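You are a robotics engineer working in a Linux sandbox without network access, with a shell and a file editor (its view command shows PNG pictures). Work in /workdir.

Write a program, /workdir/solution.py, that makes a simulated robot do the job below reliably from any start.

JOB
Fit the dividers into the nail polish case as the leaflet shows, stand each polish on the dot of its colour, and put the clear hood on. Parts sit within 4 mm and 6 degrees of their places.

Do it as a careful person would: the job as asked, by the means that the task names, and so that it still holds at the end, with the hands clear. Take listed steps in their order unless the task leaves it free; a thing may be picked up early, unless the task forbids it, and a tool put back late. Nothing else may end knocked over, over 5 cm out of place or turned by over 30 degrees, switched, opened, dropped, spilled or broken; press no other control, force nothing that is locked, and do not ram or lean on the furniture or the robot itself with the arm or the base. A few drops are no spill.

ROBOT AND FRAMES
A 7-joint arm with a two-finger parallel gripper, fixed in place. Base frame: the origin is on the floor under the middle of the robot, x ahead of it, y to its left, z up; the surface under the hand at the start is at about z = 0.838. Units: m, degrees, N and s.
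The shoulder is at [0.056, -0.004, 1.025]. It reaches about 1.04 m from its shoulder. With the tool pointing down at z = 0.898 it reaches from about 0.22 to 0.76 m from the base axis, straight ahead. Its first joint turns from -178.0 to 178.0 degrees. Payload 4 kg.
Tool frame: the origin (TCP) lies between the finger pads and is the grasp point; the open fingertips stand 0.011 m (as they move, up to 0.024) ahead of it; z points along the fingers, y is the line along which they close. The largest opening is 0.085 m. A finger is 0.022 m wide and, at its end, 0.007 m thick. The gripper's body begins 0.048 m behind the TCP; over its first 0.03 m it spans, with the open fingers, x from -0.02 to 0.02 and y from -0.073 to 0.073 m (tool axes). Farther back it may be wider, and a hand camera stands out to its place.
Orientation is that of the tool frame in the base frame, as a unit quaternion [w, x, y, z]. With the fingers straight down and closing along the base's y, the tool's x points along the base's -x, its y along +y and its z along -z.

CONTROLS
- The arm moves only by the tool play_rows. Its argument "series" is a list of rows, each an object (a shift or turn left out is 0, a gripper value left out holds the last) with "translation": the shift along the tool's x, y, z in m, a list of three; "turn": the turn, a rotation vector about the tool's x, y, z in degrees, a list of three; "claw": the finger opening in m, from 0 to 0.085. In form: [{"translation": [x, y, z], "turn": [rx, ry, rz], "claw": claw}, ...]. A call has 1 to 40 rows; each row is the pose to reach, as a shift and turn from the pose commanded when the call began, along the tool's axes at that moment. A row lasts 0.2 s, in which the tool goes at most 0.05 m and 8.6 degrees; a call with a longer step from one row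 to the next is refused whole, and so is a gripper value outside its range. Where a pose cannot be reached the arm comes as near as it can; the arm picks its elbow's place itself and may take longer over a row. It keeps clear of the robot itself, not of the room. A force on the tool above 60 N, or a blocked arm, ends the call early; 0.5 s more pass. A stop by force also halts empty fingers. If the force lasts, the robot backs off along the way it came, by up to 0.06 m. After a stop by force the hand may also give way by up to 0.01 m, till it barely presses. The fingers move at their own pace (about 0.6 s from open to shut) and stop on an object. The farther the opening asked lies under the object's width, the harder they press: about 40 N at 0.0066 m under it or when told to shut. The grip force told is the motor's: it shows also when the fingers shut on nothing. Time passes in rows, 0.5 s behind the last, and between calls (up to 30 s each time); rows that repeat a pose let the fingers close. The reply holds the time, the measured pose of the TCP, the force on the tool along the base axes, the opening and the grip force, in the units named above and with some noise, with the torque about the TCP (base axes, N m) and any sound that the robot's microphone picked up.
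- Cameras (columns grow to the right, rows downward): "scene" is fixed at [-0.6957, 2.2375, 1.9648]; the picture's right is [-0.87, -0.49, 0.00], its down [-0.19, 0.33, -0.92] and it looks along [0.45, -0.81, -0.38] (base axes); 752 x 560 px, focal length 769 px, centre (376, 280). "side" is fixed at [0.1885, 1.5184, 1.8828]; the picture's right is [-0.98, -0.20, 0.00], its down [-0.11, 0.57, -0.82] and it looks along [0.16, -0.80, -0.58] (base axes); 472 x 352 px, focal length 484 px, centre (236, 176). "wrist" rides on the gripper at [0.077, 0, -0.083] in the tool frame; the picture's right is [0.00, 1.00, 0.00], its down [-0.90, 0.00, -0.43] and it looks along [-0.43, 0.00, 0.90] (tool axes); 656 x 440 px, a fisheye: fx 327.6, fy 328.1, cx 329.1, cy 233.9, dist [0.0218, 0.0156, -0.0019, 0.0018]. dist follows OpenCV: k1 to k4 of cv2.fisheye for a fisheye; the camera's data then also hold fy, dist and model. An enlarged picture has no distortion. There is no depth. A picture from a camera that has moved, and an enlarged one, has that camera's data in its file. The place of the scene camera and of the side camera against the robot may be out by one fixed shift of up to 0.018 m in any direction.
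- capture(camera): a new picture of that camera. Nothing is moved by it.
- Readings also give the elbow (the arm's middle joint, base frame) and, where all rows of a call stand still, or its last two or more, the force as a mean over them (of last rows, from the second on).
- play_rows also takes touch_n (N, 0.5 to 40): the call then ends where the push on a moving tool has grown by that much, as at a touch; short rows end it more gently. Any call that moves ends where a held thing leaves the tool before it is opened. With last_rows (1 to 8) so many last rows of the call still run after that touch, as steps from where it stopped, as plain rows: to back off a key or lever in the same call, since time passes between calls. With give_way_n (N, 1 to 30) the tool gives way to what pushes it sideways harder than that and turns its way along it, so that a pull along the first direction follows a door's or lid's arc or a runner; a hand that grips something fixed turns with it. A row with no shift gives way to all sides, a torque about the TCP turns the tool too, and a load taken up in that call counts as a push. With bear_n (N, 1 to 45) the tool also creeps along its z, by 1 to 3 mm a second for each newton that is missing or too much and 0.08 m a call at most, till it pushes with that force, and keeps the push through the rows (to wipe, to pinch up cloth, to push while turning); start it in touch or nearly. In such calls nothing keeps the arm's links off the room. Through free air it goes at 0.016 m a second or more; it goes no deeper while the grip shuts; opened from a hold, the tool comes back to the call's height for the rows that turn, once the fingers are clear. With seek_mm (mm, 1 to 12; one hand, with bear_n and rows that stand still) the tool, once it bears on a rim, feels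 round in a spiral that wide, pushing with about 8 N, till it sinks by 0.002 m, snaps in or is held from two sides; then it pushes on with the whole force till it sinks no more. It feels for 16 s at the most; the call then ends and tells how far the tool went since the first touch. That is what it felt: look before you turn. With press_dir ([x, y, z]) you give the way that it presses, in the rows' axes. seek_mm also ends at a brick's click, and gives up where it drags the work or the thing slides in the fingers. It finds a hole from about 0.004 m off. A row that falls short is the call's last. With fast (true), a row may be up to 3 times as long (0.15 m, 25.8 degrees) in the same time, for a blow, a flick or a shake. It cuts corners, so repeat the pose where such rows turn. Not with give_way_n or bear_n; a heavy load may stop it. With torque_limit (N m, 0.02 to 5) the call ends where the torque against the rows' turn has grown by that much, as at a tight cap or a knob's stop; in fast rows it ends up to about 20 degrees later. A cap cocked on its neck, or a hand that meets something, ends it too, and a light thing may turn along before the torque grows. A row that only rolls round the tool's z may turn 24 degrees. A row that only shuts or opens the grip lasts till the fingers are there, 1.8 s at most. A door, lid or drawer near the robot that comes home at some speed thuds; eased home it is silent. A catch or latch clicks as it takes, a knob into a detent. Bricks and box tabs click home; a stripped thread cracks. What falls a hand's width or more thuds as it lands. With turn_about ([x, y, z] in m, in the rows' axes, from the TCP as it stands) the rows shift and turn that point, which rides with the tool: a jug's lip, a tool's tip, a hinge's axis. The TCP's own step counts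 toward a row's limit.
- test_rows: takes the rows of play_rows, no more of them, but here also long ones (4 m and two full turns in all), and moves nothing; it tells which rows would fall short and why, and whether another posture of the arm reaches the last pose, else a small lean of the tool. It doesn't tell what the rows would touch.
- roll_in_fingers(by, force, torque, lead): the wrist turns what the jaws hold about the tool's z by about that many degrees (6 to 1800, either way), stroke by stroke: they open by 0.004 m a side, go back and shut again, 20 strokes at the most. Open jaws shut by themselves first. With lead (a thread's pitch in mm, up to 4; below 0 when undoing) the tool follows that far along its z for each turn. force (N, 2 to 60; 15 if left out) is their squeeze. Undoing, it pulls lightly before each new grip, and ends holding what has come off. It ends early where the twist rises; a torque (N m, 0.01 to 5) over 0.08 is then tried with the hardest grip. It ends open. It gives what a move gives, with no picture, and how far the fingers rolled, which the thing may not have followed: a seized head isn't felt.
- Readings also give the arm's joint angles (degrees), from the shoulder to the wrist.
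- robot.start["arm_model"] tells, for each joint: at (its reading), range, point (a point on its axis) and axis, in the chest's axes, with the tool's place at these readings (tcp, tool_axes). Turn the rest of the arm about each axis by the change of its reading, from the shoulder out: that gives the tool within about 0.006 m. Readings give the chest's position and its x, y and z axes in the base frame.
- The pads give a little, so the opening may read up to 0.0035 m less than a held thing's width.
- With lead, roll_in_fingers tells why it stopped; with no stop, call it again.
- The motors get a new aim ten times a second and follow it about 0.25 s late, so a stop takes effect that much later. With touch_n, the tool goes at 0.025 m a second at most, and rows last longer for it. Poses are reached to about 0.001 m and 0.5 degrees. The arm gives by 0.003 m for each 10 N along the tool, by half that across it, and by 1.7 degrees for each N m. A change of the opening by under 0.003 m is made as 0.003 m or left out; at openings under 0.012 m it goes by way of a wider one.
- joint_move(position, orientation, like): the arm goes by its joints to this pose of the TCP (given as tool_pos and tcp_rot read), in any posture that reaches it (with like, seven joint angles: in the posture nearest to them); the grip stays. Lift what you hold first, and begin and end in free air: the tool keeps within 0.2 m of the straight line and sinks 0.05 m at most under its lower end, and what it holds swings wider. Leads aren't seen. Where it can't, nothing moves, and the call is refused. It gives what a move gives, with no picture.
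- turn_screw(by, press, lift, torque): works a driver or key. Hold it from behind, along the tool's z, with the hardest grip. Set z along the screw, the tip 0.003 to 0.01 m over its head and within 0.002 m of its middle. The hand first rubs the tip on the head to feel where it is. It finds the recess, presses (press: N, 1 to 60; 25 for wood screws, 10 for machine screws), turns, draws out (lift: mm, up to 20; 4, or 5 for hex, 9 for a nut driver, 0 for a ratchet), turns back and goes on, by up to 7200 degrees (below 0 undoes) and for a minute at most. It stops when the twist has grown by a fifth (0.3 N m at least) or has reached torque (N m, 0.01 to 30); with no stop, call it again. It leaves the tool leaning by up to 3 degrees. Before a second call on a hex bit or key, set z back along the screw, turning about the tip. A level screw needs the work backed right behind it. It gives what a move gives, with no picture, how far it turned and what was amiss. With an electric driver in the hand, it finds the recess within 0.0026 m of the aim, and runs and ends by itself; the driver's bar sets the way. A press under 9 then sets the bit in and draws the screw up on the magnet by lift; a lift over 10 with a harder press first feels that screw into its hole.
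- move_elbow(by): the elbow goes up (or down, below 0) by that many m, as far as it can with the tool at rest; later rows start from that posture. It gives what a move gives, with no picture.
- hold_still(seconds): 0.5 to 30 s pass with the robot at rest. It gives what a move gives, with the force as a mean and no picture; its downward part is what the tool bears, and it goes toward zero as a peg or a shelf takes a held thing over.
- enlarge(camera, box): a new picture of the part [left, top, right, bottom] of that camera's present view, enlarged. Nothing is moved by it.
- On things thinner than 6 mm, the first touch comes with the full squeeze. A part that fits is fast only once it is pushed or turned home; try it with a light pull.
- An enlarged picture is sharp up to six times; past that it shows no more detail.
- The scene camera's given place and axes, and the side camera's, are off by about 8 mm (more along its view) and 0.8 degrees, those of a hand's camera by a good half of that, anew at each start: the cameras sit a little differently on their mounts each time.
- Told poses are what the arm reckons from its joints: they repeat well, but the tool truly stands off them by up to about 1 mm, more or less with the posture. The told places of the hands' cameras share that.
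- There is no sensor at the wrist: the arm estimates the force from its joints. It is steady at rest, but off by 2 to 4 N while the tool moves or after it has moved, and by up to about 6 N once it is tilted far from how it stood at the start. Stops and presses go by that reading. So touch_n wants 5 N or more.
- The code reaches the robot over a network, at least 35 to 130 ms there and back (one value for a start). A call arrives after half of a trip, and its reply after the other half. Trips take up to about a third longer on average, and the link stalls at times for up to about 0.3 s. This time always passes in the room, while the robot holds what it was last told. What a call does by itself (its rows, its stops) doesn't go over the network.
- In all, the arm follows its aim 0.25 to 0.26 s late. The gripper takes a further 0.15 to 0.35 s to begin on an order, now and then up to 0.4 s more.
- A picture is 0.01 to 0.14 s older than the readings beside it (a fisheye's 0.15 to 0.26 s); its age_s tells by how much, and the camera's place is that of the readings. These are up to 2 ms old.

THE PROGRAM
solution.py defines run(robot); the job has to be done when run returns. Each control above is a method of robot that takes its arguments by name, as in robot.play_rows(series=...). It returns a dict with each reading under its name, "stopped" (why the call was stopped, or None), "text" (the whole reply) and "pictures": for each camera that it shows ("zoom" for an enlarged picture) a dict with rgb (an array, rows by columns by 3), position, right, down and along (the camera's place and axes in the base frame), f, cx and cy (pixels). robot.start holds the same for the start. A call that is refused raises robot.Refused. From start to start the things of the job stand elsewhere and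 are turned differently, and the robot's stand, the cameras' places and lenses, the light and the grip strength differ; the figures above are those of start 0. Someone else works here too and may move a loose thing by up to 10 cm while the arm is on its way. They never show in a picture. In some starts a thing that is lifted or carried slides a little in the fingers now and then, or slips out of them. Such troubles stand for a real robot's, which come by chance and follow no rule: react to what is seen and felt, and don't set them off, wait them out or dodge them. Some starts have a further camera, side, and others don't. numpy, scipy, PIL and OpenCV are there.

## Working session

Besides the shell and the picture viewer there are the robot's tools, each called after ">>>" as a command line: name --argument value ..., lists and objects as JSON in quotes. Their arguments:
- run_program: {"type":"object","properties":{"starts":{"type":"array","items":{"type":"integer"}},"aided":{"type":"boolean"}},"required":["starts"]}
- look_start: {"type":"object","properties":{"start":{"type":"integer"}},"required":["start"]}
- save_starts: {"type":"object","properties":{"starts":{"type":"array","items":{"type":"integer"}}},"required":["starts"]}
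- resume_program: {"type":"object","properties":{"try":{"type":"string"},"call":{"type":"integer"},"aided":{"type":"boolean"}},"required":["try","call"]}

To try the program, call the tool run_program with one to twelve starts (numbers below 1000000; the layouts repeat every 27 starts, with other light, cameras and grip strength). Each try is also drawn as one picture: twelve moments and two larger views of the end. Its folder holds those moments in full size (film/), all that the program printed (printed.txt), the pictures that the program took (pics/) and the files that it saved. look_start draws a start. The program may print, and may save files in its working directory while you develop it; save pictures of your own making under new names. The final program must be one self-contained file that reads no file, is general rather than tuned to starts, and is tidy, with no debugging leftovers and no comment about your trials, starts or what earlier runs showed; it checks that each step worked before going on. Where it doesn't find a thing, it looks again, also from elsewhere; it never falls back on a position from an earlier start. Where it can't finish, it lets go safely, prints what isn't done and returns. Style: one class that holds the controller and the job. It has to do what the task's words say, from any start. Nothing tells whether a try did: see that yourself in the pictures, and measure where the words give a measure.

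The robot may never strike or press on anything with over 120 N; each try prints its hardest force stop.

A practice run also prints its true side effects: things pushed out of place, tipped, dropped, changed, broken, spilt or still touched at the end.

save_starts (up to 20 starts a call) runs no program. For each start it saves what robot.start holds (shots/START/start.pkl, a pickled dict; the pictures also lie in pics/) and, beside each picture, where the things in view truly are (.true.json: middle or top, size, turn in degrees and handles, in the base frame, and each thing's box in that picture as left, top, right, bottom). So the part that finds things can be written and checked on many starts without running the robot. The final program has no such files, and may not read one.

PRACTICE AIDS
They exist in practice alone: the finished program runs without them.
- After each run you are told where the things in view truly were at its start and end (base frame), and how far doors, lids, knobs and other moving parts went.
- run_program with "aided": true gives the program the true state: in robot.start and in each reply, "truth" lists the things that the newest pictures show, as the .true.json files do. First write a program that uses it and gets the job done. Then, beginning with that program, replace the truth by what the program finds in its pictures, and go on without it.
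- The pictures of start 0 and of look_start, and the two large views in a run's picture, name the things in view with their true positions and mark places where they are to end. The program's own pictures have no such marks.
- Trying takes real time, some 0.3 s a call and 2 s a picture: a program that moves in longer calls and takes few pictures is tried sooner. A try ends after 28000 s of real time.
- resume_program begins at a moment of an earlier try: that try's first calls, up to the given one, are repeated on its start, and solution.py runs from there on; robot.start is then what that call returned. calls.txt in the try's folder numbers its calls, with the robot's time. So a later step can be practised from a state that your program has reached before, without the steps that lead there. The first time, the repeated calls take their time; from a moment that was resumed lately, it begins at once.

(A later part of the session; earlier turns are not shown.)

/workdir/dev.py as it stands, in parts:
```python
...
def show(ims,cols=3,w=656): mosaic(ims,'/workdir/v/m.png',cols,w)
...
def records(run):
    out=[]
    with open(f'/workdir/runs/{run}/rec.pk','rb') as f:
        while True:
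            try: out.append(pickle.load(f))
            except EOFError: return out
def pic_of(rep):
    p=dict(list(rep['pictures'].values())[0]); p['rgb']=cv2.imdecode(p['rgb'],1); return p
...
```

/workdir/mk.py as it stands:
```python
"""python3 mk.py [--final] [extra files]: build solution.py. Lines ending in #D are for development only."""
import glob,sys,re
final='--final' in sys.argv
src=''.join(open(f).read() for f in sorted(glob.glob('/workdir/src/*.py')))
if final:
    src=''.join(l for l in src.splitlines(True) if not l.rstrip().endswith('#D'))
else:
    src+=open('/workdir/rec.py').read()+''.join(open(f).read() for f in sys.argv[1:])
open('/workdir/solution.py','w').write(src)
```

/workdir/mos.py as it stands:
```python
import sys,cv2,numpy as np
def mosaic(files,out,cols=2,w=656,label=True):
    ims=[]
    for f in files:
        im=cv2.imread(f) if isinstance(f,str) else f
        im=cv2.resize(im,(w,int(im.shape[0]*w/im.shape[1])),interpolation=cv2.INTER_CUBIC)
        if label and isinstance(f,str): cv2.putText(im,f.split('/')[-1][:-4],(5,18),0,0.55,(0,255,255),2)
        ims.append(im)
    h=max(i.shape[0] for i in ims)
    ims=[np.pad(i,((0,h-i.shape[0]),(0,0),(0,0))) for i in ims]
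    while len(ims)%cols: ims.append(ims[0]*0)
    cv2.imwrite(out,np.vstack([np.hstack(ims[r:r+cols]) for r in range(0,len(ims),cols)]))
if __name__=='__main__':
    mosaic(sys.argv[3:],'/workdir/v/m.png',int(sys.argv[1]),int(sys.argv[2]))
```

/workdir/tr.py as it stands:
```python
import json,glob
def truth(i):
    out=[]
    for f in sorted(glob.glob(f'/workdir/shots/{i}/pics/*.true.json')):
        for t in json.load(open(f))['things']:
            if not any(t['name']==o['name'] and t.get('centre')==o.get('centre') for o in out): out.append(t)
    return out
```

```bash
cd /workdir && cat ls.sh; grep -E 'PLAN|in hand|again (yellow|white)|TROUBLE|BUMP|lowered|SEAT' runs/028_start177/log.txt | head -18 | cut -c1-190; echo; grep -E 'PLAN|in hand|again (yellow|white)|TROUBLE|BUMP|lowered|SEAT|inspected|near|stray' runs/029_start175/log.txt | head -36 | cut -c1-190
```

```text
#!/bin/bash
# ls.sh run startpattern n : short log
grep -vE '^\[[0-9]+\]    (play|straighten)|route|candidate|inspected|case again|search case' runs/$1/log.txt | awk "/$2/{f=1} f" | sed 's/ tilt \[[^]]*\]//g; s/ d\[[^]]*\] r\[[^]]*\]//; s/array//g; s/  */ /g' | cut -c1-${4:-120} | head -${3:-40}
[39] SEAT teal 0.4107
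[39] SEAT blue 0.7165
[39] SEAT purple 2.0597
[39] SEAT green 0.9931
[39] again white 0.6889 0.287 d[1.1 1.4 0. ] r[-0. -0.  0.] [550.5  -0.9 850. ] yaw -90.0 tilt [-0. -0.]
[39] SEAT white 1.7981
[39] SEAT pink 0.5996
[39] PLAN yellow [371.1 240.3 852.7] yaw -167.7 tilt [56.  12.2] m12.3 e1.02 w72 lean 30>0 q7 46>-20 [0.   0.   0.09]
[41] again yellow 0.5306 0.3391 d[ 0.4  0.  -0. ] r[-0.   0.5  0. ] [486.3  92.8 852.7] yaw -90.6 tilt [ 0.6 57.3]
[48] in hand yellow 0.5468 d[0.  0.1 1.1] r[ 0.  -0.1 -0.1] [371.4 240.5 941.5] yaw 12.5 tilt [55.9 12.4]
[51] lowered -0.0011
[55] again yellow 0.5729 0.4699 d[ 3.3  0.  -0.3] r[-0.  -0.1 -0. ] [367.9 240.  852.7] yaw -167.6 tilt [56.  12.3]
[55] PLAN yellow seat m20.3 e1.90 w16 lean 20>70 q7 115>-11 [0.   0.   0.09]
[57] again yellow 0.5911 0.6657 d[-0.2  0.  -0.5] r[-0.   0.1  0. ] [368.  240.5 852.7] yaw -167.6 tilt [56.  12.3]
[65] in hand yellow 0.8561 d[-1.3 -0.  -0.3] r[ 0.   0.2 -0. ] [509.1 -45.6 941.6] yaw -134.9 tilt [-0.2 -0.1]
[69] lowered 0.0012
[74] again yellow 0.5967 0.3538 d[-0.7  0.1  0. ] r[-0.  0.  0.] [509.1 -45.1 850. ] yaw -90.0 tilt [-0. -0.]
[74] SEAT yellow 1.501

[40] SEAT teal 1.2788
[40] SEAT blue 1.1015
[40] SEAT purple 0.398
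[40] SEAT green 0.9199
[46]   inspected 0.0137 [ 710.9 -534.4  841.7] yaw 0.0 tilt [0. 0.]
[52]   inspected 0.0079 [ 287.1 -295.2  858.5] yaw -133.7 tilt [39.6 41.4]
[58]   inspected 0.1477 [574.4 388.9 852.8] yaw 6.6 tilt [-56.9  -6.6]
[64]   inspected 0.0215 [193.9 305.6 857.3] yaw -10.7 tilt [-56.3  10.7]
[70]   inspected 0.0266 [210.  245.5 857.3] yaw 99.1 tilt [  9.  -56.6]
[76]   inspected 0.3382 [535.6 117.5 846.5] yaw 0.0 tilt [ 0. -0.]
[76] stray white [(0.1, array([0.687, 0.18 , 0.849])), (0.1, array([ 0.494, -0.011,  0.85 ])), (0.06, array([ 0.325, -0.204,  0.853]))]
[82] near white [ 0.494 -0.011  0.867] 0.0616 [410.8 -40.6 878.5] yaw -3.1 tilt [-51.8   2.2]
[88] near white [ 0.492 -0.011  0.85 ] 0.064 [411.3 -41.1 884.4] yaw -0.8 tilt [-57.    1.2]
[94] near white [ 0.585 -0.172  0.838] 0.0692 [506.1 -82.9 913.8] yaw 27.7 tilt [-12.7  45.1]
[100]   inspected 0.0138 [ 711.3 -537.   841.3] yaw -0.0 tilt [-0.  0.]
[106]   inspected 0.0048 [ 283.  -306.4  841.7] yaw -0.2 tilt [ 6.8 -2.9]
[112]   inspected 0.1429 [575.  388.7 853.8] yaw 7.1 tilt [-56.9  -7.1]
[112] PLAN white [378.8 411.5 852.7] yaw 37.0 tilt [-45.7 -34.5] m12.9 e1.04 w29 lean 25>25 q7 -97>-65 [0.   0.   0.09]
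[114] again white 0.6389 0.4346 d[ 0.3 -0.   0.8] r[ 0.1  2.  -0. ] [575.2 389.5 852.7] yaw 5.1 tilt [-57.1  -5.1]
[121] in hand white 0.755 d[0.1 0.  0.1] r[-0.   0.4 -0.1] [378.7 411.7 942.7] yaw -145.4 tilt [-45.9 -34.3]
[124] lowered -0.0002
[128] again white 0.5156 0.612 d[ 2.5  0.  -0.3] r[-0.  -0.8 -0. ] [380.9 412.8 852.7] yaw 37.9 tilt [-45.2 -35.2]
[128] PLAN white [378.8 411.5 852.7] yaw 52.1 tilt [-35.2 -45.2] m14.7 e2.15 w29 lean 14>11 q7 -90>-76 [0.   0.   0.09]
[130] again white 0.3467 0.437 d[-0.2  0.  -4.3] r[-0.  -0.4  0. ] [383.4 409.3 852.7] yaw 38.3 tilt [-45.  -35.5]
[137] in hand white 0.6595 d[-0.1 -0.  -1.4] r[-0.  -0.6 -0. ] [379.3 411.6 944.1] yaw -118.8 tilt [-35.2 -45.2]
[140] lowered 0.0039
[144] again white 0.4729 0.5327 d[6.9 0.  1.7] r[-0.   0.2  0. ] [381.6 417.9 852.7] yaw 51.9 tilt [-35.3 -45.1]
[144] PLAN white seat m17.3 e0.88 w16 lean 25>70 q7 -137>-11 [0.   0.   0.09]
[146] again white 0.4406 0.8531 d[-0.5  0.  -0.3] r[-0.  -0.2  0. ] [381.6 417.3 852.7] yaw 52.1 tilt [-35.2 -45.2]
[153] in hand white 0.8202 d[-0.1 -0.1  0.1] r[ 0.  -0.1 -0. ] [493.1 -10.2 939.8] yaw -128.4 tilt [-0.1 -0.1]
[157] lowered 0.0019
[162] again white 0.6464 0.4469 d[2.6 1.7 0. ] r[-0. -0. -0.] [493.9  -8.6 850. ] yaw 6.7 tilt [ 0. -0.]
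[162] SEAT white 1.2501
[162] PLAN pink seat m24.4 e2.38 w16 lean 0>0 q7 1>-50 [0.   0.   0.09]
[172] in hand pink 0.8111 d[-0.1 -0.1 -1.2] r[-0.  -0.1 -0. ] [445.4 -15.6 940.8] yaw -53.2 tilt [-0.1  0.3]
[176] lowered 0.0011
```

```bash
cd /workdir && export OMP_NUM_THREADS=1 && grep -vE 'play|route|straighten' runs/021_start111/log.txt | cut -c1-140 | head -50; grep -nE 'capture|enlarge' runs/021_start111/calls.txt | head -30 | awk '{printf "%s:%s ", $1,$4}'; cat > t80.py <<'E'
from dev import *
R=records('021_start111'); ks=[k for k in range(len(R)) if R[k][0] in('capture','enlarge')]
ims=[pic_of(R[k][2])['rgb'][:,:,::-1].copy() for k in (ks[0],ks[2],ks[5],ks[12],ks[14],ks[21])]
show(ims,3,620)
E
python3 t80.py
```

```text
[6] case 0.0 0.1509 [423.7 350.7 850. ] yaw 58.8 tilt [-0.  0.]
[8] case 45.0 0.9086 [368.4 428.8 850. ] yaw -42.7 tilt [-0.  0.]
[27] mount [-2.62  0.51  0.76] [ 0.56 -0.51  0.46] [367.4 434.7 850. ] yaw -43.3 tilt [0. 0.] row [344.5 409.4 838. ] yaw -42.0 tilt [0. 0.]
[29]    refused
[32]    refused
[59] hood 0.3602 [603.8 175.5 839.6] yaw 140.4 tilt [ 0.1 -0.1]
[59] grey [0.18, 0.11, 0.08, 0.06, 0.06, 0.05, 0.04, 0.0]
[59] brown [0.16, 0.15, 0.11, 0.11, 0.1, 0.09, 0.07, 0.04]
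[59] candidate teal 0.3985 [355.7 599.1 844.5] yaw -0.0 tilt [ 0. -0.]
[59] candidate blue 0.3507 [ 67.6 685.  844.3] yaw -0.0 tilt [0. 0.]
[59] candidate purple 0.2337 [151.5 704.7 842.2] yaw -0.0 tilt [0. 0.]
[65]   inspected 0.2971 [151.4 703.9 844.9] yaw 0.0 tilt [-0.  0.]
[65] candidate green 0.3741 [313.3 637.3 843.9] yaw -0.0 tilt [ 0. -0.]
[65] candidate white 0.4005 [202.5 641.9 846.5] yaw -0.0 tilt [-0. -0.]
[71]   inspected 0.4114 [202.3 641.2 846.9] yaw -0.0 tilt [-0.  0.]
[71] candidate pink 0.2605 [151.7 704.2 847.7] yaw -0.0 tilt [ 0. -0.]
[77]   inspected 0.0328 [151.1 705.9 841.2] yaw 0.0 tilt [ 0. -0.]
[77] candidate pink 0.1854 [129.5 761.1 845.6] yaw 0.0 tilt [-0.  0.]
[83]   inspected 0.1313 [129.3 761.4 845.4] yaw -0.0 tilt [0. 0.]
[83] candidate pink 0.0808 [  64.8 1002.9  842.5] yaw 0.0 tilt [ 0. -0.]
[85]   inspected 0.1085 [  60.4 1011.   856.5] yaw -45.0 tilt [-40.5  40.5]
[85] candidate pink 0.0079 [  92.7 1192.6  858.5] yaw 175.3 tilt [57.1 -4.7]
[85]   inspected 0.0 None
[85] candidate yellow 0.4965 [179.4 520.8 851.1] yaw 133.8 tilt [ 39.6 -41.4]
[85] candidate orange 0.2567 [498.5 638.5 859.5] yaw -143.7 tilt [46.2 33.9]
[89]   inspected 0.0421 [490.9 638.2 855.3] yaw -137.3 tilt [42.1 38.9]
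[89] candidate orange 0.1114 [-489.7  333.5  859.6] yaw -123.6 tilt [31.7 47.7]
[90] rise_over the arm fell short
[92]    refused
[95]    refused
[96]   inspected 0.0 [-502.4  290.7  841. ] yaw 0.0 tilt [0. 0.]
[96] candidate orange 0.1039 [235.4 688.3 845.4] yaw -0.0 tilt [-0.  0.]
[97] rise_over the arm fell short
[102]   inspected 0.0917 [226.9 702.7 841.3] yaw 0.0 tilt [ 0. -0.]
[102] candidate orange 0.025 [  40.2 1040.7  857.3] yaw 10.2 tilt [-56.4 -10.1]
[104]   inspected 0.0 [  49.4 1041.2  856. ] yaw -129.6 tilt [36.5 44.1]
[104] candidate red 0.3616 [261.  497.4 843.5] yaw -0.0 tilt [0. 0.]
[104] TROUBLE the grey 1 part is not in sight
[108] TROUBLE the case is not in sight
[112] TROUBLE the case is not in sight
[116] TROUBLE the case is not in sight
6:6:capture 8:8:capture 10:10:capture 12:12:enlarge 14:14:enlarge 16:16:enlarge 18:18:enlarge 20:20:enlarge 22:22:enlarge 24:24:enlarge 26:26:enlarge 30:30:capture 33:33:capture 36:36:capture 38:38:capture 40:40:capture 42:42:capture 45:45:capture 47:47:capture 49:49:capture 51:51:capture 53:53:capture 55:55:capture 57:57:capture 59:59:capture 61:61:enlarge 63:63:enlarge 65:65:enlarge 67:67:enlarge 69:69:enlarge 
```

View /workdir/v/m.png

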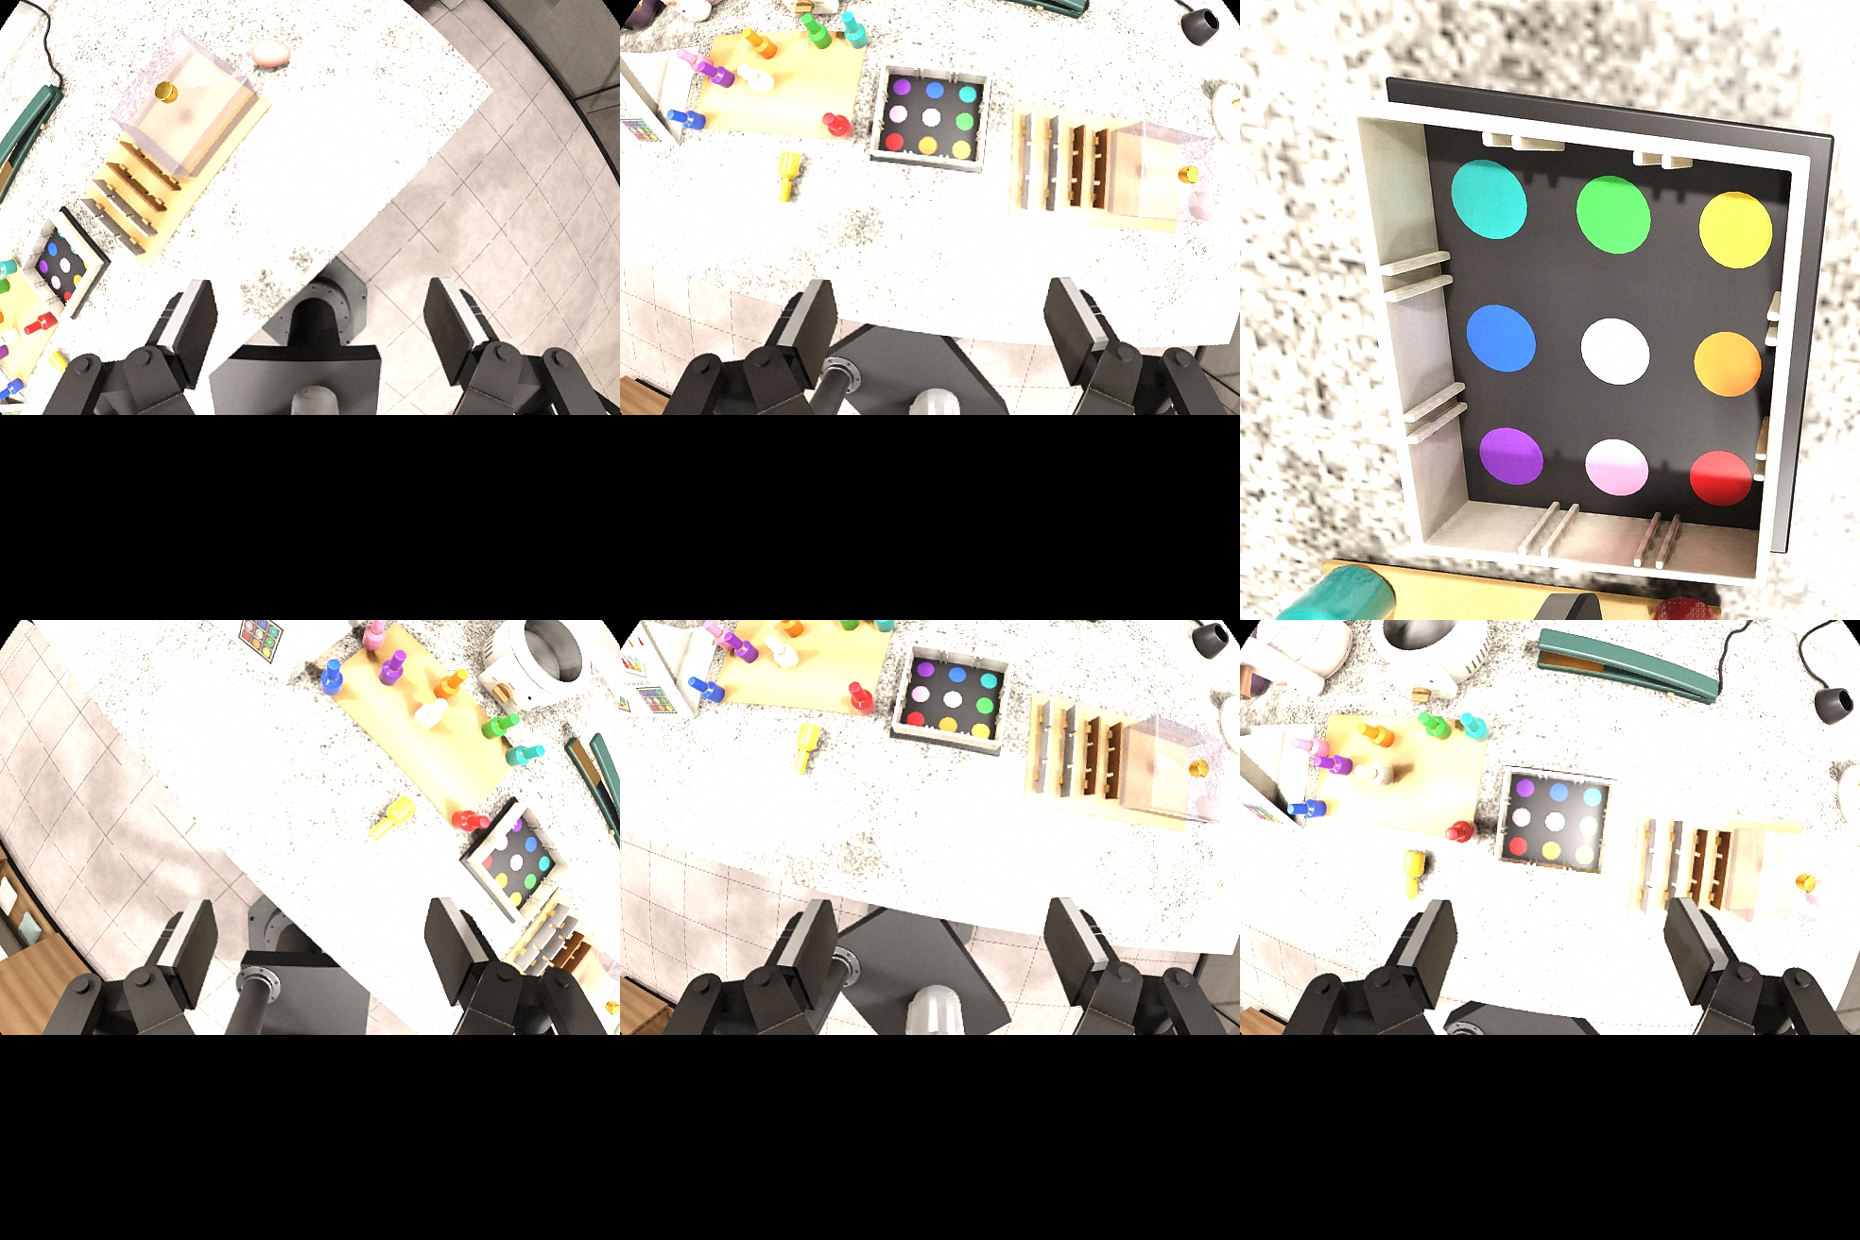

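```bash
cd /workdir && python3 mk.py && cp solution.py v/sol_030.py
```

```text
(no output)
```

>>> run_program --starts '[182,183,184,185,186,187,188,189]' --aided true

```text
start 182: the program ran to its end; ended at 2795 s after 1114 calls; force stops 0; side effects: none; picture: runs/030_start182/film.png
truly, at the start (base frame, m): nail polish case middle [0.443, 0.382, 0.861], turned -41.0 degrees; long grey divider middle [0.556, 0.269, 0.863], turned 49.0 degrees; short brown divider middle [0.614, 0.219, 0.863], turned 49.0 degrees; long grey divider middle [0.585, 0.244, 0.863], turned 49.0 degrees; short brown divider middle [0.643, 0.194, 0.863], turned 49.0 degrees; blue nail polish middle [0.14, 0.611, 0.882], turned -43.0 degrees; yellow nail polish middle [0.25, 0.59, 0.882], turned 81.0 degrees; pink nail polish middle [0.408, 0.544, 0.882], turned 143.0 degrees; teal nail polish middle [0.272, 0.489, 0.882], turned -43.0 degrees; red nail polish middle [0.323, 0.632, 0.882], turned 99.0 degrees; white nail polish middle [0.175, 0.575, 0.882], turned 120.0 degrees; purple nail polish middle [0.347, 0.574, 0.882], turned 125.0 degrees; orange nail polish middle [0.321, 0.44, 0.882], turned 108.0 degrees; green nail polish middle [0.315, 0.528, 0.882], turned 121.0 degrees; clear hood middle [0.718, 0.129, 0.898], turned -41.0 degrees; polish board middle [0.268, 0.572, 0.842], turned -43.0 degrees
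truly, at the end (base frame, m): nail polish case middle [0.444, 0.383, 0.861], turned -41.0 degrees; long grey divider middle [0.43, 0.369, 0.884], turned -41.0 degrees; short brown divider middle [0.614, 0.219, 0.863], turned 49.0 degrees; long grey divider middle [0.457, 0.399, 0.867], turned -41.0 degrees; short brown divider middle [0.643, 0.194, 0.863], turned 49.0 degrees; blue nail polish middle [0.14, 0.611, 0.882], turned -43.0 degrees; yellow nail polish middle [0.25, 0.59, 0.882], turned 81.0 degrees; pink nail polish middle [0.408, 0.544, 0.882], turned 143.0 degrees; teal nail polish middle [0.272, 0.489, 0.882], turned -43.0 degrees; red nail polish middle [0.323, 0.632, 0.882], turned 99.0 degrees; white nail polish middle [0.175, 0.575, 0.882], turned 120.0 degrees; purple nail polish middle [0.347, 0.574, 0.882], turned 125.0 degrees; orange nail polish middle [0.321, 0.44, 0.882], turned 108.0 degrees; green nail polish middle [0.315, 0.528, 0.882], turned 121.0 degrees; clear hood middle [0.718, 0.129, 0.898], turned -41.0 degrees; perfume bottle middle [0.777, 0.516, 1.288], turned -43.0 degrees
truly, parts that move: wax warmer dial turns from 0 (shut) to 180 (open) degrees: 0 at the start, 0 to 0 on the way, 0 at the end; straightener jaw turns from 0 (shut) to 8 (open) degrees: 8 at the start, 8 to 8 on the way, 8 at the end; steamer nozzle turns from 0 (shut) to 30 (open) degrees: -0 at the start, -0 to -0 on the way, -0 at the end; make-up mirror head turns from 0 (shut) to 25 (open) degrees: 0 at the start, 0 to 0 on the way, 0 at the end
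Trouble: the grey 1 part is not in sight
Trouble: the grey 1 part is not in sight
Trouble: the grey 1 part is not in sight
Trouble: the hand has no room to take the brown 1 part
Trouble: the hood is not in sight
Trouble: the hand has no room to take the brown 1 part
Trouble: the hand has no room to take the brown 1 part
Trouble: the hand has no room to take the brown 1 part
Not done: brown 1, brown 2, teal, blue, purple, green, white, pink, yellow, orange, red, hood

start 183: the program ran to its end; ended at 864 s after 434 calls; force stops 0; side effects: none; picture: runs/030_start183/film.png
truly, at the start (base frame, m): nail polish case middle [0.401, 0.385, 0.861], turned -36.0 degrees; long grey divider middle [0.518, 0.299, 0.863], turned 48.0 degrees; short brown divider middle [0.575, 0.248, 0.863], turned 48.0 degrees; long grey divider middle [0.547, 0.274, 0.863], turned 48.0 degrees; short brown divider middle [0.603, 0.223, 0.863], turned 48.0 degrees; blue nail polish middle [0.121, 0.652, 0.882], turned -45.0 degrees; yellow nail polish middle [0.367, 0.605, 0.882], turned -33.0 degrees; pink nail polish middle [0.23, 0.552, 0.882], turned 56.0 degrees; teal nail polish middle [0.248, 0.411, 0.852], turned 130.0 degrees; red nail polish middle [0.228, 0.667, 0.882], turned 114.0 degrees; white nail polish middle [0.255, 0.606, 0.882], turned 1.0 degrees; purple nail polish middle [0.333, 0.555, 0.882], turned -113.0 degrees; orange nail polish middle [0.295, 0.645, 0.882], turned 60.0 degrees; green nail polish middle [0.195, 0.618, 0.882], turned -130.0 degrees; clear hood middle [0.677, 0.156, 0.898], turned -42.0 degrees; divider board middle [0.619, 0.208, 0.848], turned -42.0 degrees
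truly, at the end (base frame, m): nail polish case middle [0.401, 0.385, 0.861], turned -36.0 degrees; long grey divider middle [0.412, 0.401, 0.867], turned -36.0 degrees; short brown divider middle [0.419, 0.372, 0.867], turned 54.0 degrees; long grey divider middle [0.389, 0.369, 0.867], turned -36.0 degrees; short brown divider middle [0.381, 0.399, 0.867], turned 54.0 degrees; blue nail polish middle [0.424, 0.417, 0.886], turned -35.0 degrees; yellow nail polish middle [0.415, 0.326, 0.886], turned 156.0 degrees; pink nail polish middle [0.362, 0.413, 0.886], turned 35.0 degrees; teal nail polish middle [0.462, 0.391, 0.886], turned 62.0 degrees; red nail polish middle [0.339, 0.38, 0.886], turned 97.0 degrees; white nail polish middle [0.4, 0.386, 0.886], turned -21.0 degrees; purple nail polish middle [0.387, 0.445, 0.886], turned -165.0 degrees; orange nail polish middle [0.377, 0.352, 0.886], turned 25.0 degrees; green nail polish middle [0.437, 0.357, 0.886], turned -166.0 degrees; clear hood middle [0.401, 0.386, 0.902], turned -36.0 degrees; straightener jaw middle [0.616, 0.516, 0.886], turned to 8.0 degrees (shut 0.0, open 8.0)
truly, parts that move: wax warmer dial turns from 0 (shut) to 180 (open) degrees: 0 at the start, 0 to 0 on the way, 0 at the end; straightener jaw turns from 0 (shut) to 8 (open) degrees: 8 at the start, 8 to 8 on the way, 8 at the end; steamer nozzle turns from 0 (shut) to 30 (open) degrees: -0 at the start, -0 to -0 on the way, -0 at the end; make-up mirror head turns from 0 (shut) to 25 (open) degrees: 0 at the start, 0 to 0 on the way, 0 at the end; nail drawer slides from 0 (shut) to 360 (open) mm: 0 at the start, 0 to 0 on the way, 0 at the end
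Trouble: the fingers missed the hood part
The case is assembled.

start 184: the program ran to its end; ended at 844 s after 412 calls; force stops 0; side effects: none; picture: runs/030_start184/film.png
truly, at the start (base frame, m): nail polish case middle [0.55, -0.15, 0.861], turned -90.0 degrees; long grey divider middle [0.533, -0.285, 0.863], turned 3.0 degrees; short brown divider middle [0.537, -0.361, 0.863], turned 3.0 degrees; long grey divider middle [0.535, -0.323, 0.863], turned 3.0 degrees; short brown divider middle [0.54, -0.399, 0.863], turned 3.0 degrees; blue nail polish middle [0.47, 0.101, 0.882], turned 129.0 degrees; yellow nail polish middle [0.461, 0.234, 0.882], turned -151.0 degrees; pink nail polish middle [0.542, 0.068, 0.882], turned -151.0 degrees; teal nail polish middle [0.473, 0.04, 0.882], turned -87.0 degrees; red nail polish middle [0.607, 0.016, 0.882], turned -110.0 degrees; white nail polish middle [0.516, 0.17, 0.882], turned -46.0 degrees; purple nail polish middle [0.596, 0.144, 0.882], turned 153.0 degrees; orange nail polish middle [0.551, -0.033, 0.882], turned 107.0 degrees; green nail polish middle [0.607, 0.209, 0.882], turned -166.0 degrees; clear hood middle [0.546, -0.499, 0.898], turned -87.0 degrees; polish board middle [0.528, 0.102, 0.842], turned -87.0 degrees
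truly, at the end (base frame, m): nail polish case middle [0.55, -0.15, 0.861], turned -90.0 degrees; long grey divider middle [0.571, -0.15, 0.867], turned -90.0 degrees; short brown divider middle [0.551, -0.173, 0.867], turned 0.0 degrees; long grey divider middle [0.531, -0.15, 0.867], turned -90.0 degrees; short brown divider middle [0.551, -0.127, 0.867], turned 0.0 degrees; blue nail polish middle [0.591, -0.15, 0.886], turned -6.0 degrees; yellow nail polish middle [0.511, -0.197, 0.886], turned 119.0 degrees; pink nail polish middle [0.55, -0.103, 0.886], turned -137.0 degrees; teal nail polish middle [0.591, -0.196, 0.886], turned -147.0 degrees; red nail polish middle [0.511, -0.104, 0.886], turned 26.0 degrees; white nail polish middle [0.551, -0.15, 0.886], turned -91.0 degrees; purple nail polish middle [0.59, -0.104, 0.886], turned -27.0 degrees; orange nail polish middle [0.511, -0.15, 0.886], turned 92.0 degrees; green nail polish middle [0.55, -0.197, 0.886], turned -61.0 degrees; clear hood middle [0.551, -0.15, 0.902], turned -90.0 degrees; straightener jaw middle [0.75, -0.221, 0.886], turned to 8.0 degrees (shut 0.0, open 8.0)
truly, parts that move: wax warmer dial turns from 0 (shut) to 180 (open) degrees: 0 at the start, 0 to 0 on the way, 0 at the end; straightener jaw turns from 0 (shut) to 8 (open) degrees: 8 at the start, 8 to 8 on the way, 8 at the end; steamer nozzle turns from 0 (shut) to 30 (open) degrees: -0 at the start, -0 to -0 on the way, -0 at the end; make-up mirror head turns from 0 (shut) to 25 (open) degrees: 0 at the start, 0 to 0 on the way, 0 at the end
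Trouble: the hood part slipped out of the fingers
The case is assembled.

start 185: the program ran to its end; ended at 680 s after 334 calls; force stops 0; side effects: none; picture: runs/030_start185/film.png
truly, at the start (base frame, m): nail polish case middle [0.515, 0.361, 0.861], turned -41.0 degrees; long grey divider middle [0.627, 0.253, 0.863], turned 44.0 degrees; short brown divider middle [0.679, 0.198, 0.863], turned 44.0 degrees; long grey divider middle [0.653, 0.226, 0.863], turned 44.0 degrees; short brown divider middle [0.705, 0.171, 0.863], turned 44.0 degrees; blue nail polish middle [0.373, 0.49, 0.882], turned 135.0 degrees; yellow nail polish middle [0.297, 0.528, 0.882], turned 166.0 degrees; pink nail polish middle [0.351, 0.656, 0.882], turned 114.0 degrees; teal nail polish middle [0.488, 0.512, 0.882], turned 111.0 degrees; red nail polish middle [0.382, 0.419, 0.882], turned 46.0 degrees; white nail polish middle [0.267, 0.675, 0.882], turned 71.0 degrees; purple nail polish middle [0.444, 0.467, 0.882], turned -56.0 degrees; orange nail polish middle [0.366, 0.573, 0.882], turned -160.0 degrees; green nail polish middle [0.46, 0.562, 0.882], turned 96.0 degrees; clear hood middle [0.774, 0.099, 0.898], turned -46.0 degrees; polish board middle [0.347, 0.56, 0.842], turned -45.0 degrees
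truly, at the end (base frame, m): nail polish case middle [0.515, 0.361, 0.861], turned -41.0 degrees; long grey divider middle [0.529, 0.376, 0.867], turned -41.0 degrees; short brown divider middle [0.533, 0.346, 0.867], turned 49.0 degrees; long grey divider middle [0.503, 0.346, 0.867], turned -41.0 degrees; short brown divider middle [0.499, 0.376, 0.867], turned 49.0 degrees; blue nail polish middle [0.542, 0.391, 0.886], turned 125.0 degrees; yellow nail polish middle [0.524, 0.301, 0.886], turned 139.0 degrees; pink nail polish middle [0.48, 0.391, 0.886], turned 58.0 degrees; teal nail polish middle [0.577, 0.361, 0.886], turned 160.0 degrees; red nail polish middle [0.453, 0.36, 0.886], turned 35.0 degrees; white nail polish middle [0.515, 0.36, 0.886], turned 75.0 degrees; purple nail polish middle [0.507, 0.421, 0.886], turned -52.0 degrees; orange nail polish middle [0.489, 0.33, 0.886], turned -171.0 degrees; green nail polish middle [0.55, 0.33, 0.886], turned -110.0 degrees; clear hood middle [0.517, 0.361, 0.902], turned -41.0 degrees; straightener jaw middle [0.722, 0.48, 0.886], turned to 8.0 degrees (shut 0.0, open 8.0)
truly, parts that move: wax warmer dial turns from 0 (shut) to 180 (open) degrees: 0 at the start, 0 to 0 on the way, 0 at the end; straightener jaw turns from 0 (shut) to 8 (open) degrees: 8 at the start, 8 to 8 on the way, 8 at the end; steamer nozzle turns from 0 (shut) to 30 (open) degrees: -0 at the start, -0 to -0 on the way, -0 at the end; make-up mirror head turns from 0 (shut) to 25 (open) degrees: 0 at the start, 0 to 0 on the way, 0 at the end
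The case is assembled.

start 186: the program ran to its end; ended at 971 s after 466 calls; force stops 0; side effects: none; picture: runs/030_start186/film.png
truly, at the start (base frame, m): nail polish case middle [0.406, 0.406, 0.861], turned -43.0 degrees; long grey divider middle [0.513, 0.307, 0.863], turned 42.0 degrees; short brown divider middle [0.563, 0.25, 0.863], turned 42.0 degrees; long grey divider middle [0.538, 0.278, 0.863], turned 42.0 degrees; short brown divider middle [0.588, 0.221, 0.863], turned 42.0 degrees; blue nail polish middle [0.174, 0.811, 0.853], turned 44.0 degrees; yellow nail polish middle [0.129, 0.527, 0.852], turned 134.0 degrees; pink nail polish middle [0.225, 0.583, 0.882], turned 56.0 degrees; teal nail polish middle [0.372, 0.562, 0.882], turned -34.0 degrees; red nail polish middle [0.269, 0.475, 0.882], turned -174.0 degrees; white nail polish middle [0.247, 0.535, 0.882], turned 167.0 degrees; purple nail polish middle [0.107, 0.66, 0.882], turned -140.0 degrees; orange nail polish middle [0.341, 0.633, 0.882], turned 48.0 degrees; green nail polish middle [0.169, 0.687, 0.882], turned 134.0 degrees; clear hood middle [0.655, 0.147, 0.898], turned -48.0 degrees; polish board middle [0.247, 0.608, 0.842], turned -45.0 degrees
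truly, at the end (base frame, m): nail polish case middle [0.406, 0.406, 0.861], turned -43.0 degrees; long grey divider middle [0.419, 0.421, 0.867], turned 137.0 degrees; short brown divider middle [0.422, 0.39, 0.867], turned 47.0 degrees; long grey divider middle [0.392, 0.391, 0.867], turned 137.0 degrees; short brown divider middle [0.389, 0.422, 0.867], turned 47.0 degrees; blue nail polish middle [0.433, 0.435, 0.886], turned -83.0 degrees; yellow nail polish middle [0.413, 0.346, 0.886], turned -25.0 degrees; pink nail polish middle [0.371, 0.438, 0.886], turned 28.0 degrees; teal nail polish middle [0.467, 0.405, 0.886], turned -122.0 degrees; red nail polish middle [0.344, 0.409, 0.886], turned 173.0 degrees; white nail polish middle [0.406, 0.406, 0.886], turned 139.0 degrees; purple nail polish middle [0.4, 0.466, 0.886], turned -138.0 degrees; orange nail polish middle [0.379, 0.378, 0.886], turned -100.0 degrees; green nail polish middle [0.44, 0.375, 0.886], turned -104.0 degrees; clear hood middle [0.407, 0.407, 0.902], turned -43.0 degrees; straightener jaw middle [0.616, 0.516, 0.886], turned to 8.0 degrees (shut 0.0, open 8.0)
truly, parts that move: wax warmer dial turns from 0 (shut) to 180 (open) degrees: 0 at the start, 0 to 0 on the way, 0 at the end; straightener jaw turns from 0 (shut) to 8 (open) degrees: 8 at the start, 8 to 8 on the way, 8 at the end; steamer nozzle turns from 0 (shut) to 30 (open) degrees: -0 at the start, -0 to -0 on the way, -0 at the end; make-up mirror head turns from 0 (shut) to 25 (open) degrees: 0 at the start, 0 to 0 on the way, 0 at the end; facial steamer power button slides from 0 (shut) to 2 (open) mm: -0 at the start, -0 to -0 on the way, -0 at the end; nail drawer slides from 0 (shut) to 360 (open) mm: 0 at the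 start, 0 to 0 on the way, 0 at the end
Trouble: the hood part slipped out of the fingers
Trouble: the fingers missed the hood part
The case is assembled.

start 187: the program ran to its end; ended at 679 s after 335 calls; force stops 0; side effects: none; picture: runs/030_start187/film.png
truly, at the start (base frame, m): nail polish case middle [0.539, -0.045, 0.861], turned -95.0 degrees; long grey divider middle [0.484, -0.19, 0.863], turned 5.0 degrees; short brown divider middle [0.491, -0.266, 0.863], turned 5.0 degrees; long grey divider middle [0.487, -0.228, 0.863], turned 5.0 degrees; short brown divider middle [0.494, -0.303, 0.863], turned 5.0 degrees; blue nail polish middle [0.469, 0.155, 0.882], turned 29.0 degrees; yellow nail polish middle [0.616, 0.198, 0.882], turned -49.0 degrees; pink nail polish middle [0.402, 0.266, 0.852], turned -96.0 degrees; teal nail polish middle [0.573, 0.35, 0.882], turned 18.0 degrees; red nail polish middle [0.485, 0.101, 0.882], turned -93.0 degrees; white nail polish middle [0.544, 0.187, 0.882], turned -96.0 degrees; purple nail polish middle [0.596, 0.268, 0.882], turned -162.0 degrees; orange nail polish middle [0.548, 0.098, 0.882], turned -93.0 degrees; green nail polish middle [0.62, 0.125, 0.882], turned 23.0 degrees; clear hood middle [0.503, -0.403, 0.898], turned -85.0 degrees; divider board middle [0.496, -0.325, 0.848], turned -85.0 degrees
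truly, at the end (base frame, m): nail polish case middle [0.539, -0.045, 0.861], turned -95.0 degrees; long grey divider middle [0.559, -0.047, 0.867], turned -95.0 degrees; short brown divider middle [0.538, -0.068, 0.867], turned -5.0 degrees; long grey divider middle [0.519, -0.044, 0.867], turned -95.0 degrees; short brown divider middle [0.542, -0.023, 0.867], turned -5.0 degrees; blue nail polish middle [0.58, -0.049, 0.886], turned -38.0 degrees; yellow nail polish middle [0.496, -0.087, 0.886], turned -85.0 degrees; pink nail polish middle [0.544, -0.001, 0.886], turned 52.0 degrees; teal nail polish middle [0.575, -0.094, 0.886], turned 13.0 degrees; red nail polish middle [0.504, 0.004, 0.886], turned -114.0 degrees; white nail polish middle [0.539, -0.044, 0.886], turned -117.0 degrees; purple nail polish middle [0.584, -0.002, 0.886], turned 162.0 degrees; orange nail polish middle [0.5, -0.042, 0.886], turned -114.0 degrees; green nail polish middle [0.536, -0.09, 0.886], turned 123.0 degrees; clear hood middle [0.54, -0.046, 0.902], turned -95.0 degrees; straightener jaw middle [0.75, -0.121, 0.886], turned to 8.0 degrees (shut 0.0, open 8.0)
truly, parts that move: wax warmer dial turns from 0 (shut) to 180 (open) degrees: 0 at the start, 0 to 0 on the way, 0 at the end; straightener jaw turns from 0 (shut) to 8 (open) degrees: 8 at the start, 8 to 8 on the way, 8 at the end; steamer nozzle turns from 0 (shut) to 30 (open) degrees: -0 at the start, -0 to -0 on the way, -0 at the end; make-up mirror head turns from 0 (shut) to 25 (open) degrees: 0 at the start, 0 to 0 on the way, 0 at the end; nail drawer slides from 0 (shut) to 360 (open) mm: 0 at the start, 0 to 0 on the way, 0 at the end
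The case is assembled.

start 188: the program ran to its end; ended at 724 s after 351 calls; force stops 0; side effects: none; picture: runs/030_start188/film.png
truly, at the start (base frame, m): nail polish case middle [0.6, -0.15, 0.861], turned -90.0 degrees; long grey divider middle [0.589, -0.286, 0.863], turned -5.0 degrees; short brown divider middle [0.583, -0.361, 0.863], turned -5.0 degrees; long grey divider middle [0.586, -0.323, 0.863], turned -5.0 degrees; short brown divider middle [0.58, -0.399, 0.863], turned -5.0 degrees; blue nail polish middle [0.683, 0.188, 0.882], turned 150.0 degrees; yellow nail polish middle [0.663, 0.238, 0.882], turned 97.0 degrees; pink nail polish middle [0.532, 0.1, 0.882], turned -56.0 degrees; teal nail polish middle [0.662, 0.037, 0.882], turned 160.0 degrees; red nail polish middle [0.522, 0.038, 0.882], turned -152.0 degrees; white nail polish middle [0.615, 0.098, 0.882], turned 47.0 degrees; purple nail polish middle [0.683, 0.091, 0.882], turned 39.0 degrees; orange nail polish middle [0.586, 0.166, 0.882], turned 30.0 degrees; green nail polish middle [0.686, -0.026, 0.882], turned 87.0 degrees; clear hood middle [0.572, -0.499, 0.898], turned -95.0 degrees; steamer nozzle middle [0.696, 0.3, 1.003], turned to -0.0 degrees (shut 0.0, open 30.0)
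truly, at the end (base frame, m): nail polish case middle [0.6, -0.15, 0.861], turned -90.0 degrees; long grey divider middle [0.62, -0.15, 0.867], turned -90.0 degrees; short brown divider middle [0.6, -0.173, 0.867], turned 0.0 degrees; long grey divider middle [0.58, -0.15, 0.867], turned -90.0 degrees; short brown divider middle [0.601, -0.127, 0.867], turned 0.0 degrees; blue nail polish middle [0.64, -0.15, 0.886], turned -150.0 degrees; yellow nail polish middle [0.562, -0.196, 0.886], turned -142.0 degrees; pink nail polish middle [0.6, -0.104, 0.886], turned -72.0 degrees; teal nail polish middle [0.64, -0.195, 0.886], turned 69.0 degrees; red nail polish middle [0.56, -0.104, 0.886], turned -152.0 degrees; white nail polish middle [0.601, -0.15, 0.886], turned 1.0 degrees; purple nail polish middle [0.64, -0.104, 0.886], turned -141.0 degrees; orange nail polish middle [0.562, -0.15, 0.886], turned -16.0 degrees; green nail polish middle [0.601, -0.196, 0.886], turned 161.0 degrees; clear hood middle [0.602, -0.152, 0.902], turned -90.0 degrees; straightener jaw middle [0.8, -0.221, 0.886], turned to 8.0 degrees (shut 0.0, open 8.0)
truly, parts that move: steamer nozzle turns from 0 (shut) to 30 (open) degrees: -0 at the start, -0 to -0 on the way, -0 at the end; wax warmer dial turns from 0 (shut) to 180 (open) degrees: 0 at the start, 0 to 0 on the way, 0 at the end; straightener jaw turns from 0 (shut) to 8 (open) degrees: 8 at the start, 8 to 8 on the way, 8 at the end; make-up mirror head turns from 0 (shut) to 25 (open) degrees: 0 at the start, 0 to 0 on the way, 0 at the end
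The case is assembled.

start 189: the program ran to its end; ended at 1851 s after 833 calls; force stops 0; side effects: none; picture: runs/030_start189/film.png
truly, at the start (base frame, m): nail polish case middle [0.583, -0.1, 0.861], turned -91.0 degrees; long grey divider middle [0.551, -0.233, 0.863], turned -6.0 degrees; short brown divider middle [0.543, -0.309, 0.863], turned -6.0 degrees; long grey divider middle [0.547, -0.271, 0.863], turned -6.0 degrees; short brown divider middle [0.539, -0.346, 0.863], turned -6.0 degrees; blue nail polish middle [0.448, 0.278, 0.852], turned 87.0 degrees; yellow nail polish middle [0.456, 0.219, 0.852], turned 90.0 degrees; pink nail polish middle [0.595, 0.189, 0.882], turned 45.0 degrees; teal nail polish middle [0.531, 0.098, 0.882], turned -63.0 degrees; red nail polish middle [0.45, 0.158, 0.852], turned -86.0 degrees; white nail polish middle [0.674, 0.156, 0.882], turned 102.0 degrees; purple nail polish middle [0.681, 0.077, 0.882], turned 11.0 degrees; orange nail polish middle [0.595, 0.056, 0.882], turned 26.0 degrees; green nail polish middle [0.598, 0.134, 0.882], turned 121.0 degrees; clear hood middle [0.528, -0.446, 0.898], turned -96.0 degrees; polish board middle [0.605, 0.155, 0.842], turned -90.0 degrees
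truly, at the end (base frame, m): nail polish case middle [0.583, -0.1, 0.861], turned -91.0 degrees; long grey divider middle [0.549, -0.251, 0.86], turned -7.0 degrees; short brown divider middle [0.543, -0.309, 0.863], turned -6.0 degrees; long grey divider middle [0.547, -0.27, 0.863], turned -7.0 degrees; short brown divider middle [0.539, -0.346, 0.863], turned -6.0 degrees; blue nail polish middle [0.448, 0.278, 0.852], turned 87.0 degrees; yellow nail polish middle [0.456, 0.219, 0.852], turned 90.0 degrees; pink nail polish middle [0.595, 0.189, 0.882], turned 45.0 degrees; teal nail polish middle [0.531, 0.098, 0.882], turned -63.0 degrees; red nail polish middle [0.45, 0.158, 0.852], turned -86.0 degrees; white nail polish middle [0.674, 0.156, 0.882], turned 102.0 degrees; purple nail polish middle [0.681, 0.077, 0.882], turned 11.0 degrees; orange nail polish middle [0.595, 0.056, 0.882], turned 26.0 degrees; green nail polish middle [0.598, 0.134, 0.882], turned 121.0 degrees; clear hood middle [0.358, -0.281, 0.89], turned -100.0 degrees; divider board middle [0.537, -0.368, 0.848], turned -96.0 degrees
truly, parts that move: wax warmer dial turns from 0 (shut) to 180 (open) degrees: 0 at the start, 0 to 0 on the way, 0 at the end; straightener jaw turns from 0 (shut) to 8 (open) degrees: 8 at the start, 8 to 8 on the way, 8 at the end; steamer nozzle turns from 0 (shut) to 30 (open) degrees: -0 at the start, -0 to -0 on the way, -0 at the end; make-up mirror head turns from 0 (shut) to 25 (open) degrees: 0 at the start, 0 to 0 on the way, 0 at the end
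Trouble: the grey 1 part slipped out of the fingers
Trouble: the hood part slipped out of the fingers
Trouble: the grey 1 part could not be fitted
Trouble: the grey 1 part could not be fitted
Trouble: the grey 1 part could not be fitted
Not done: grey 1, grey 2, brown 1, brown 2, teal, blue, purple, green, white, pink, yellow, orange, red, hood
```

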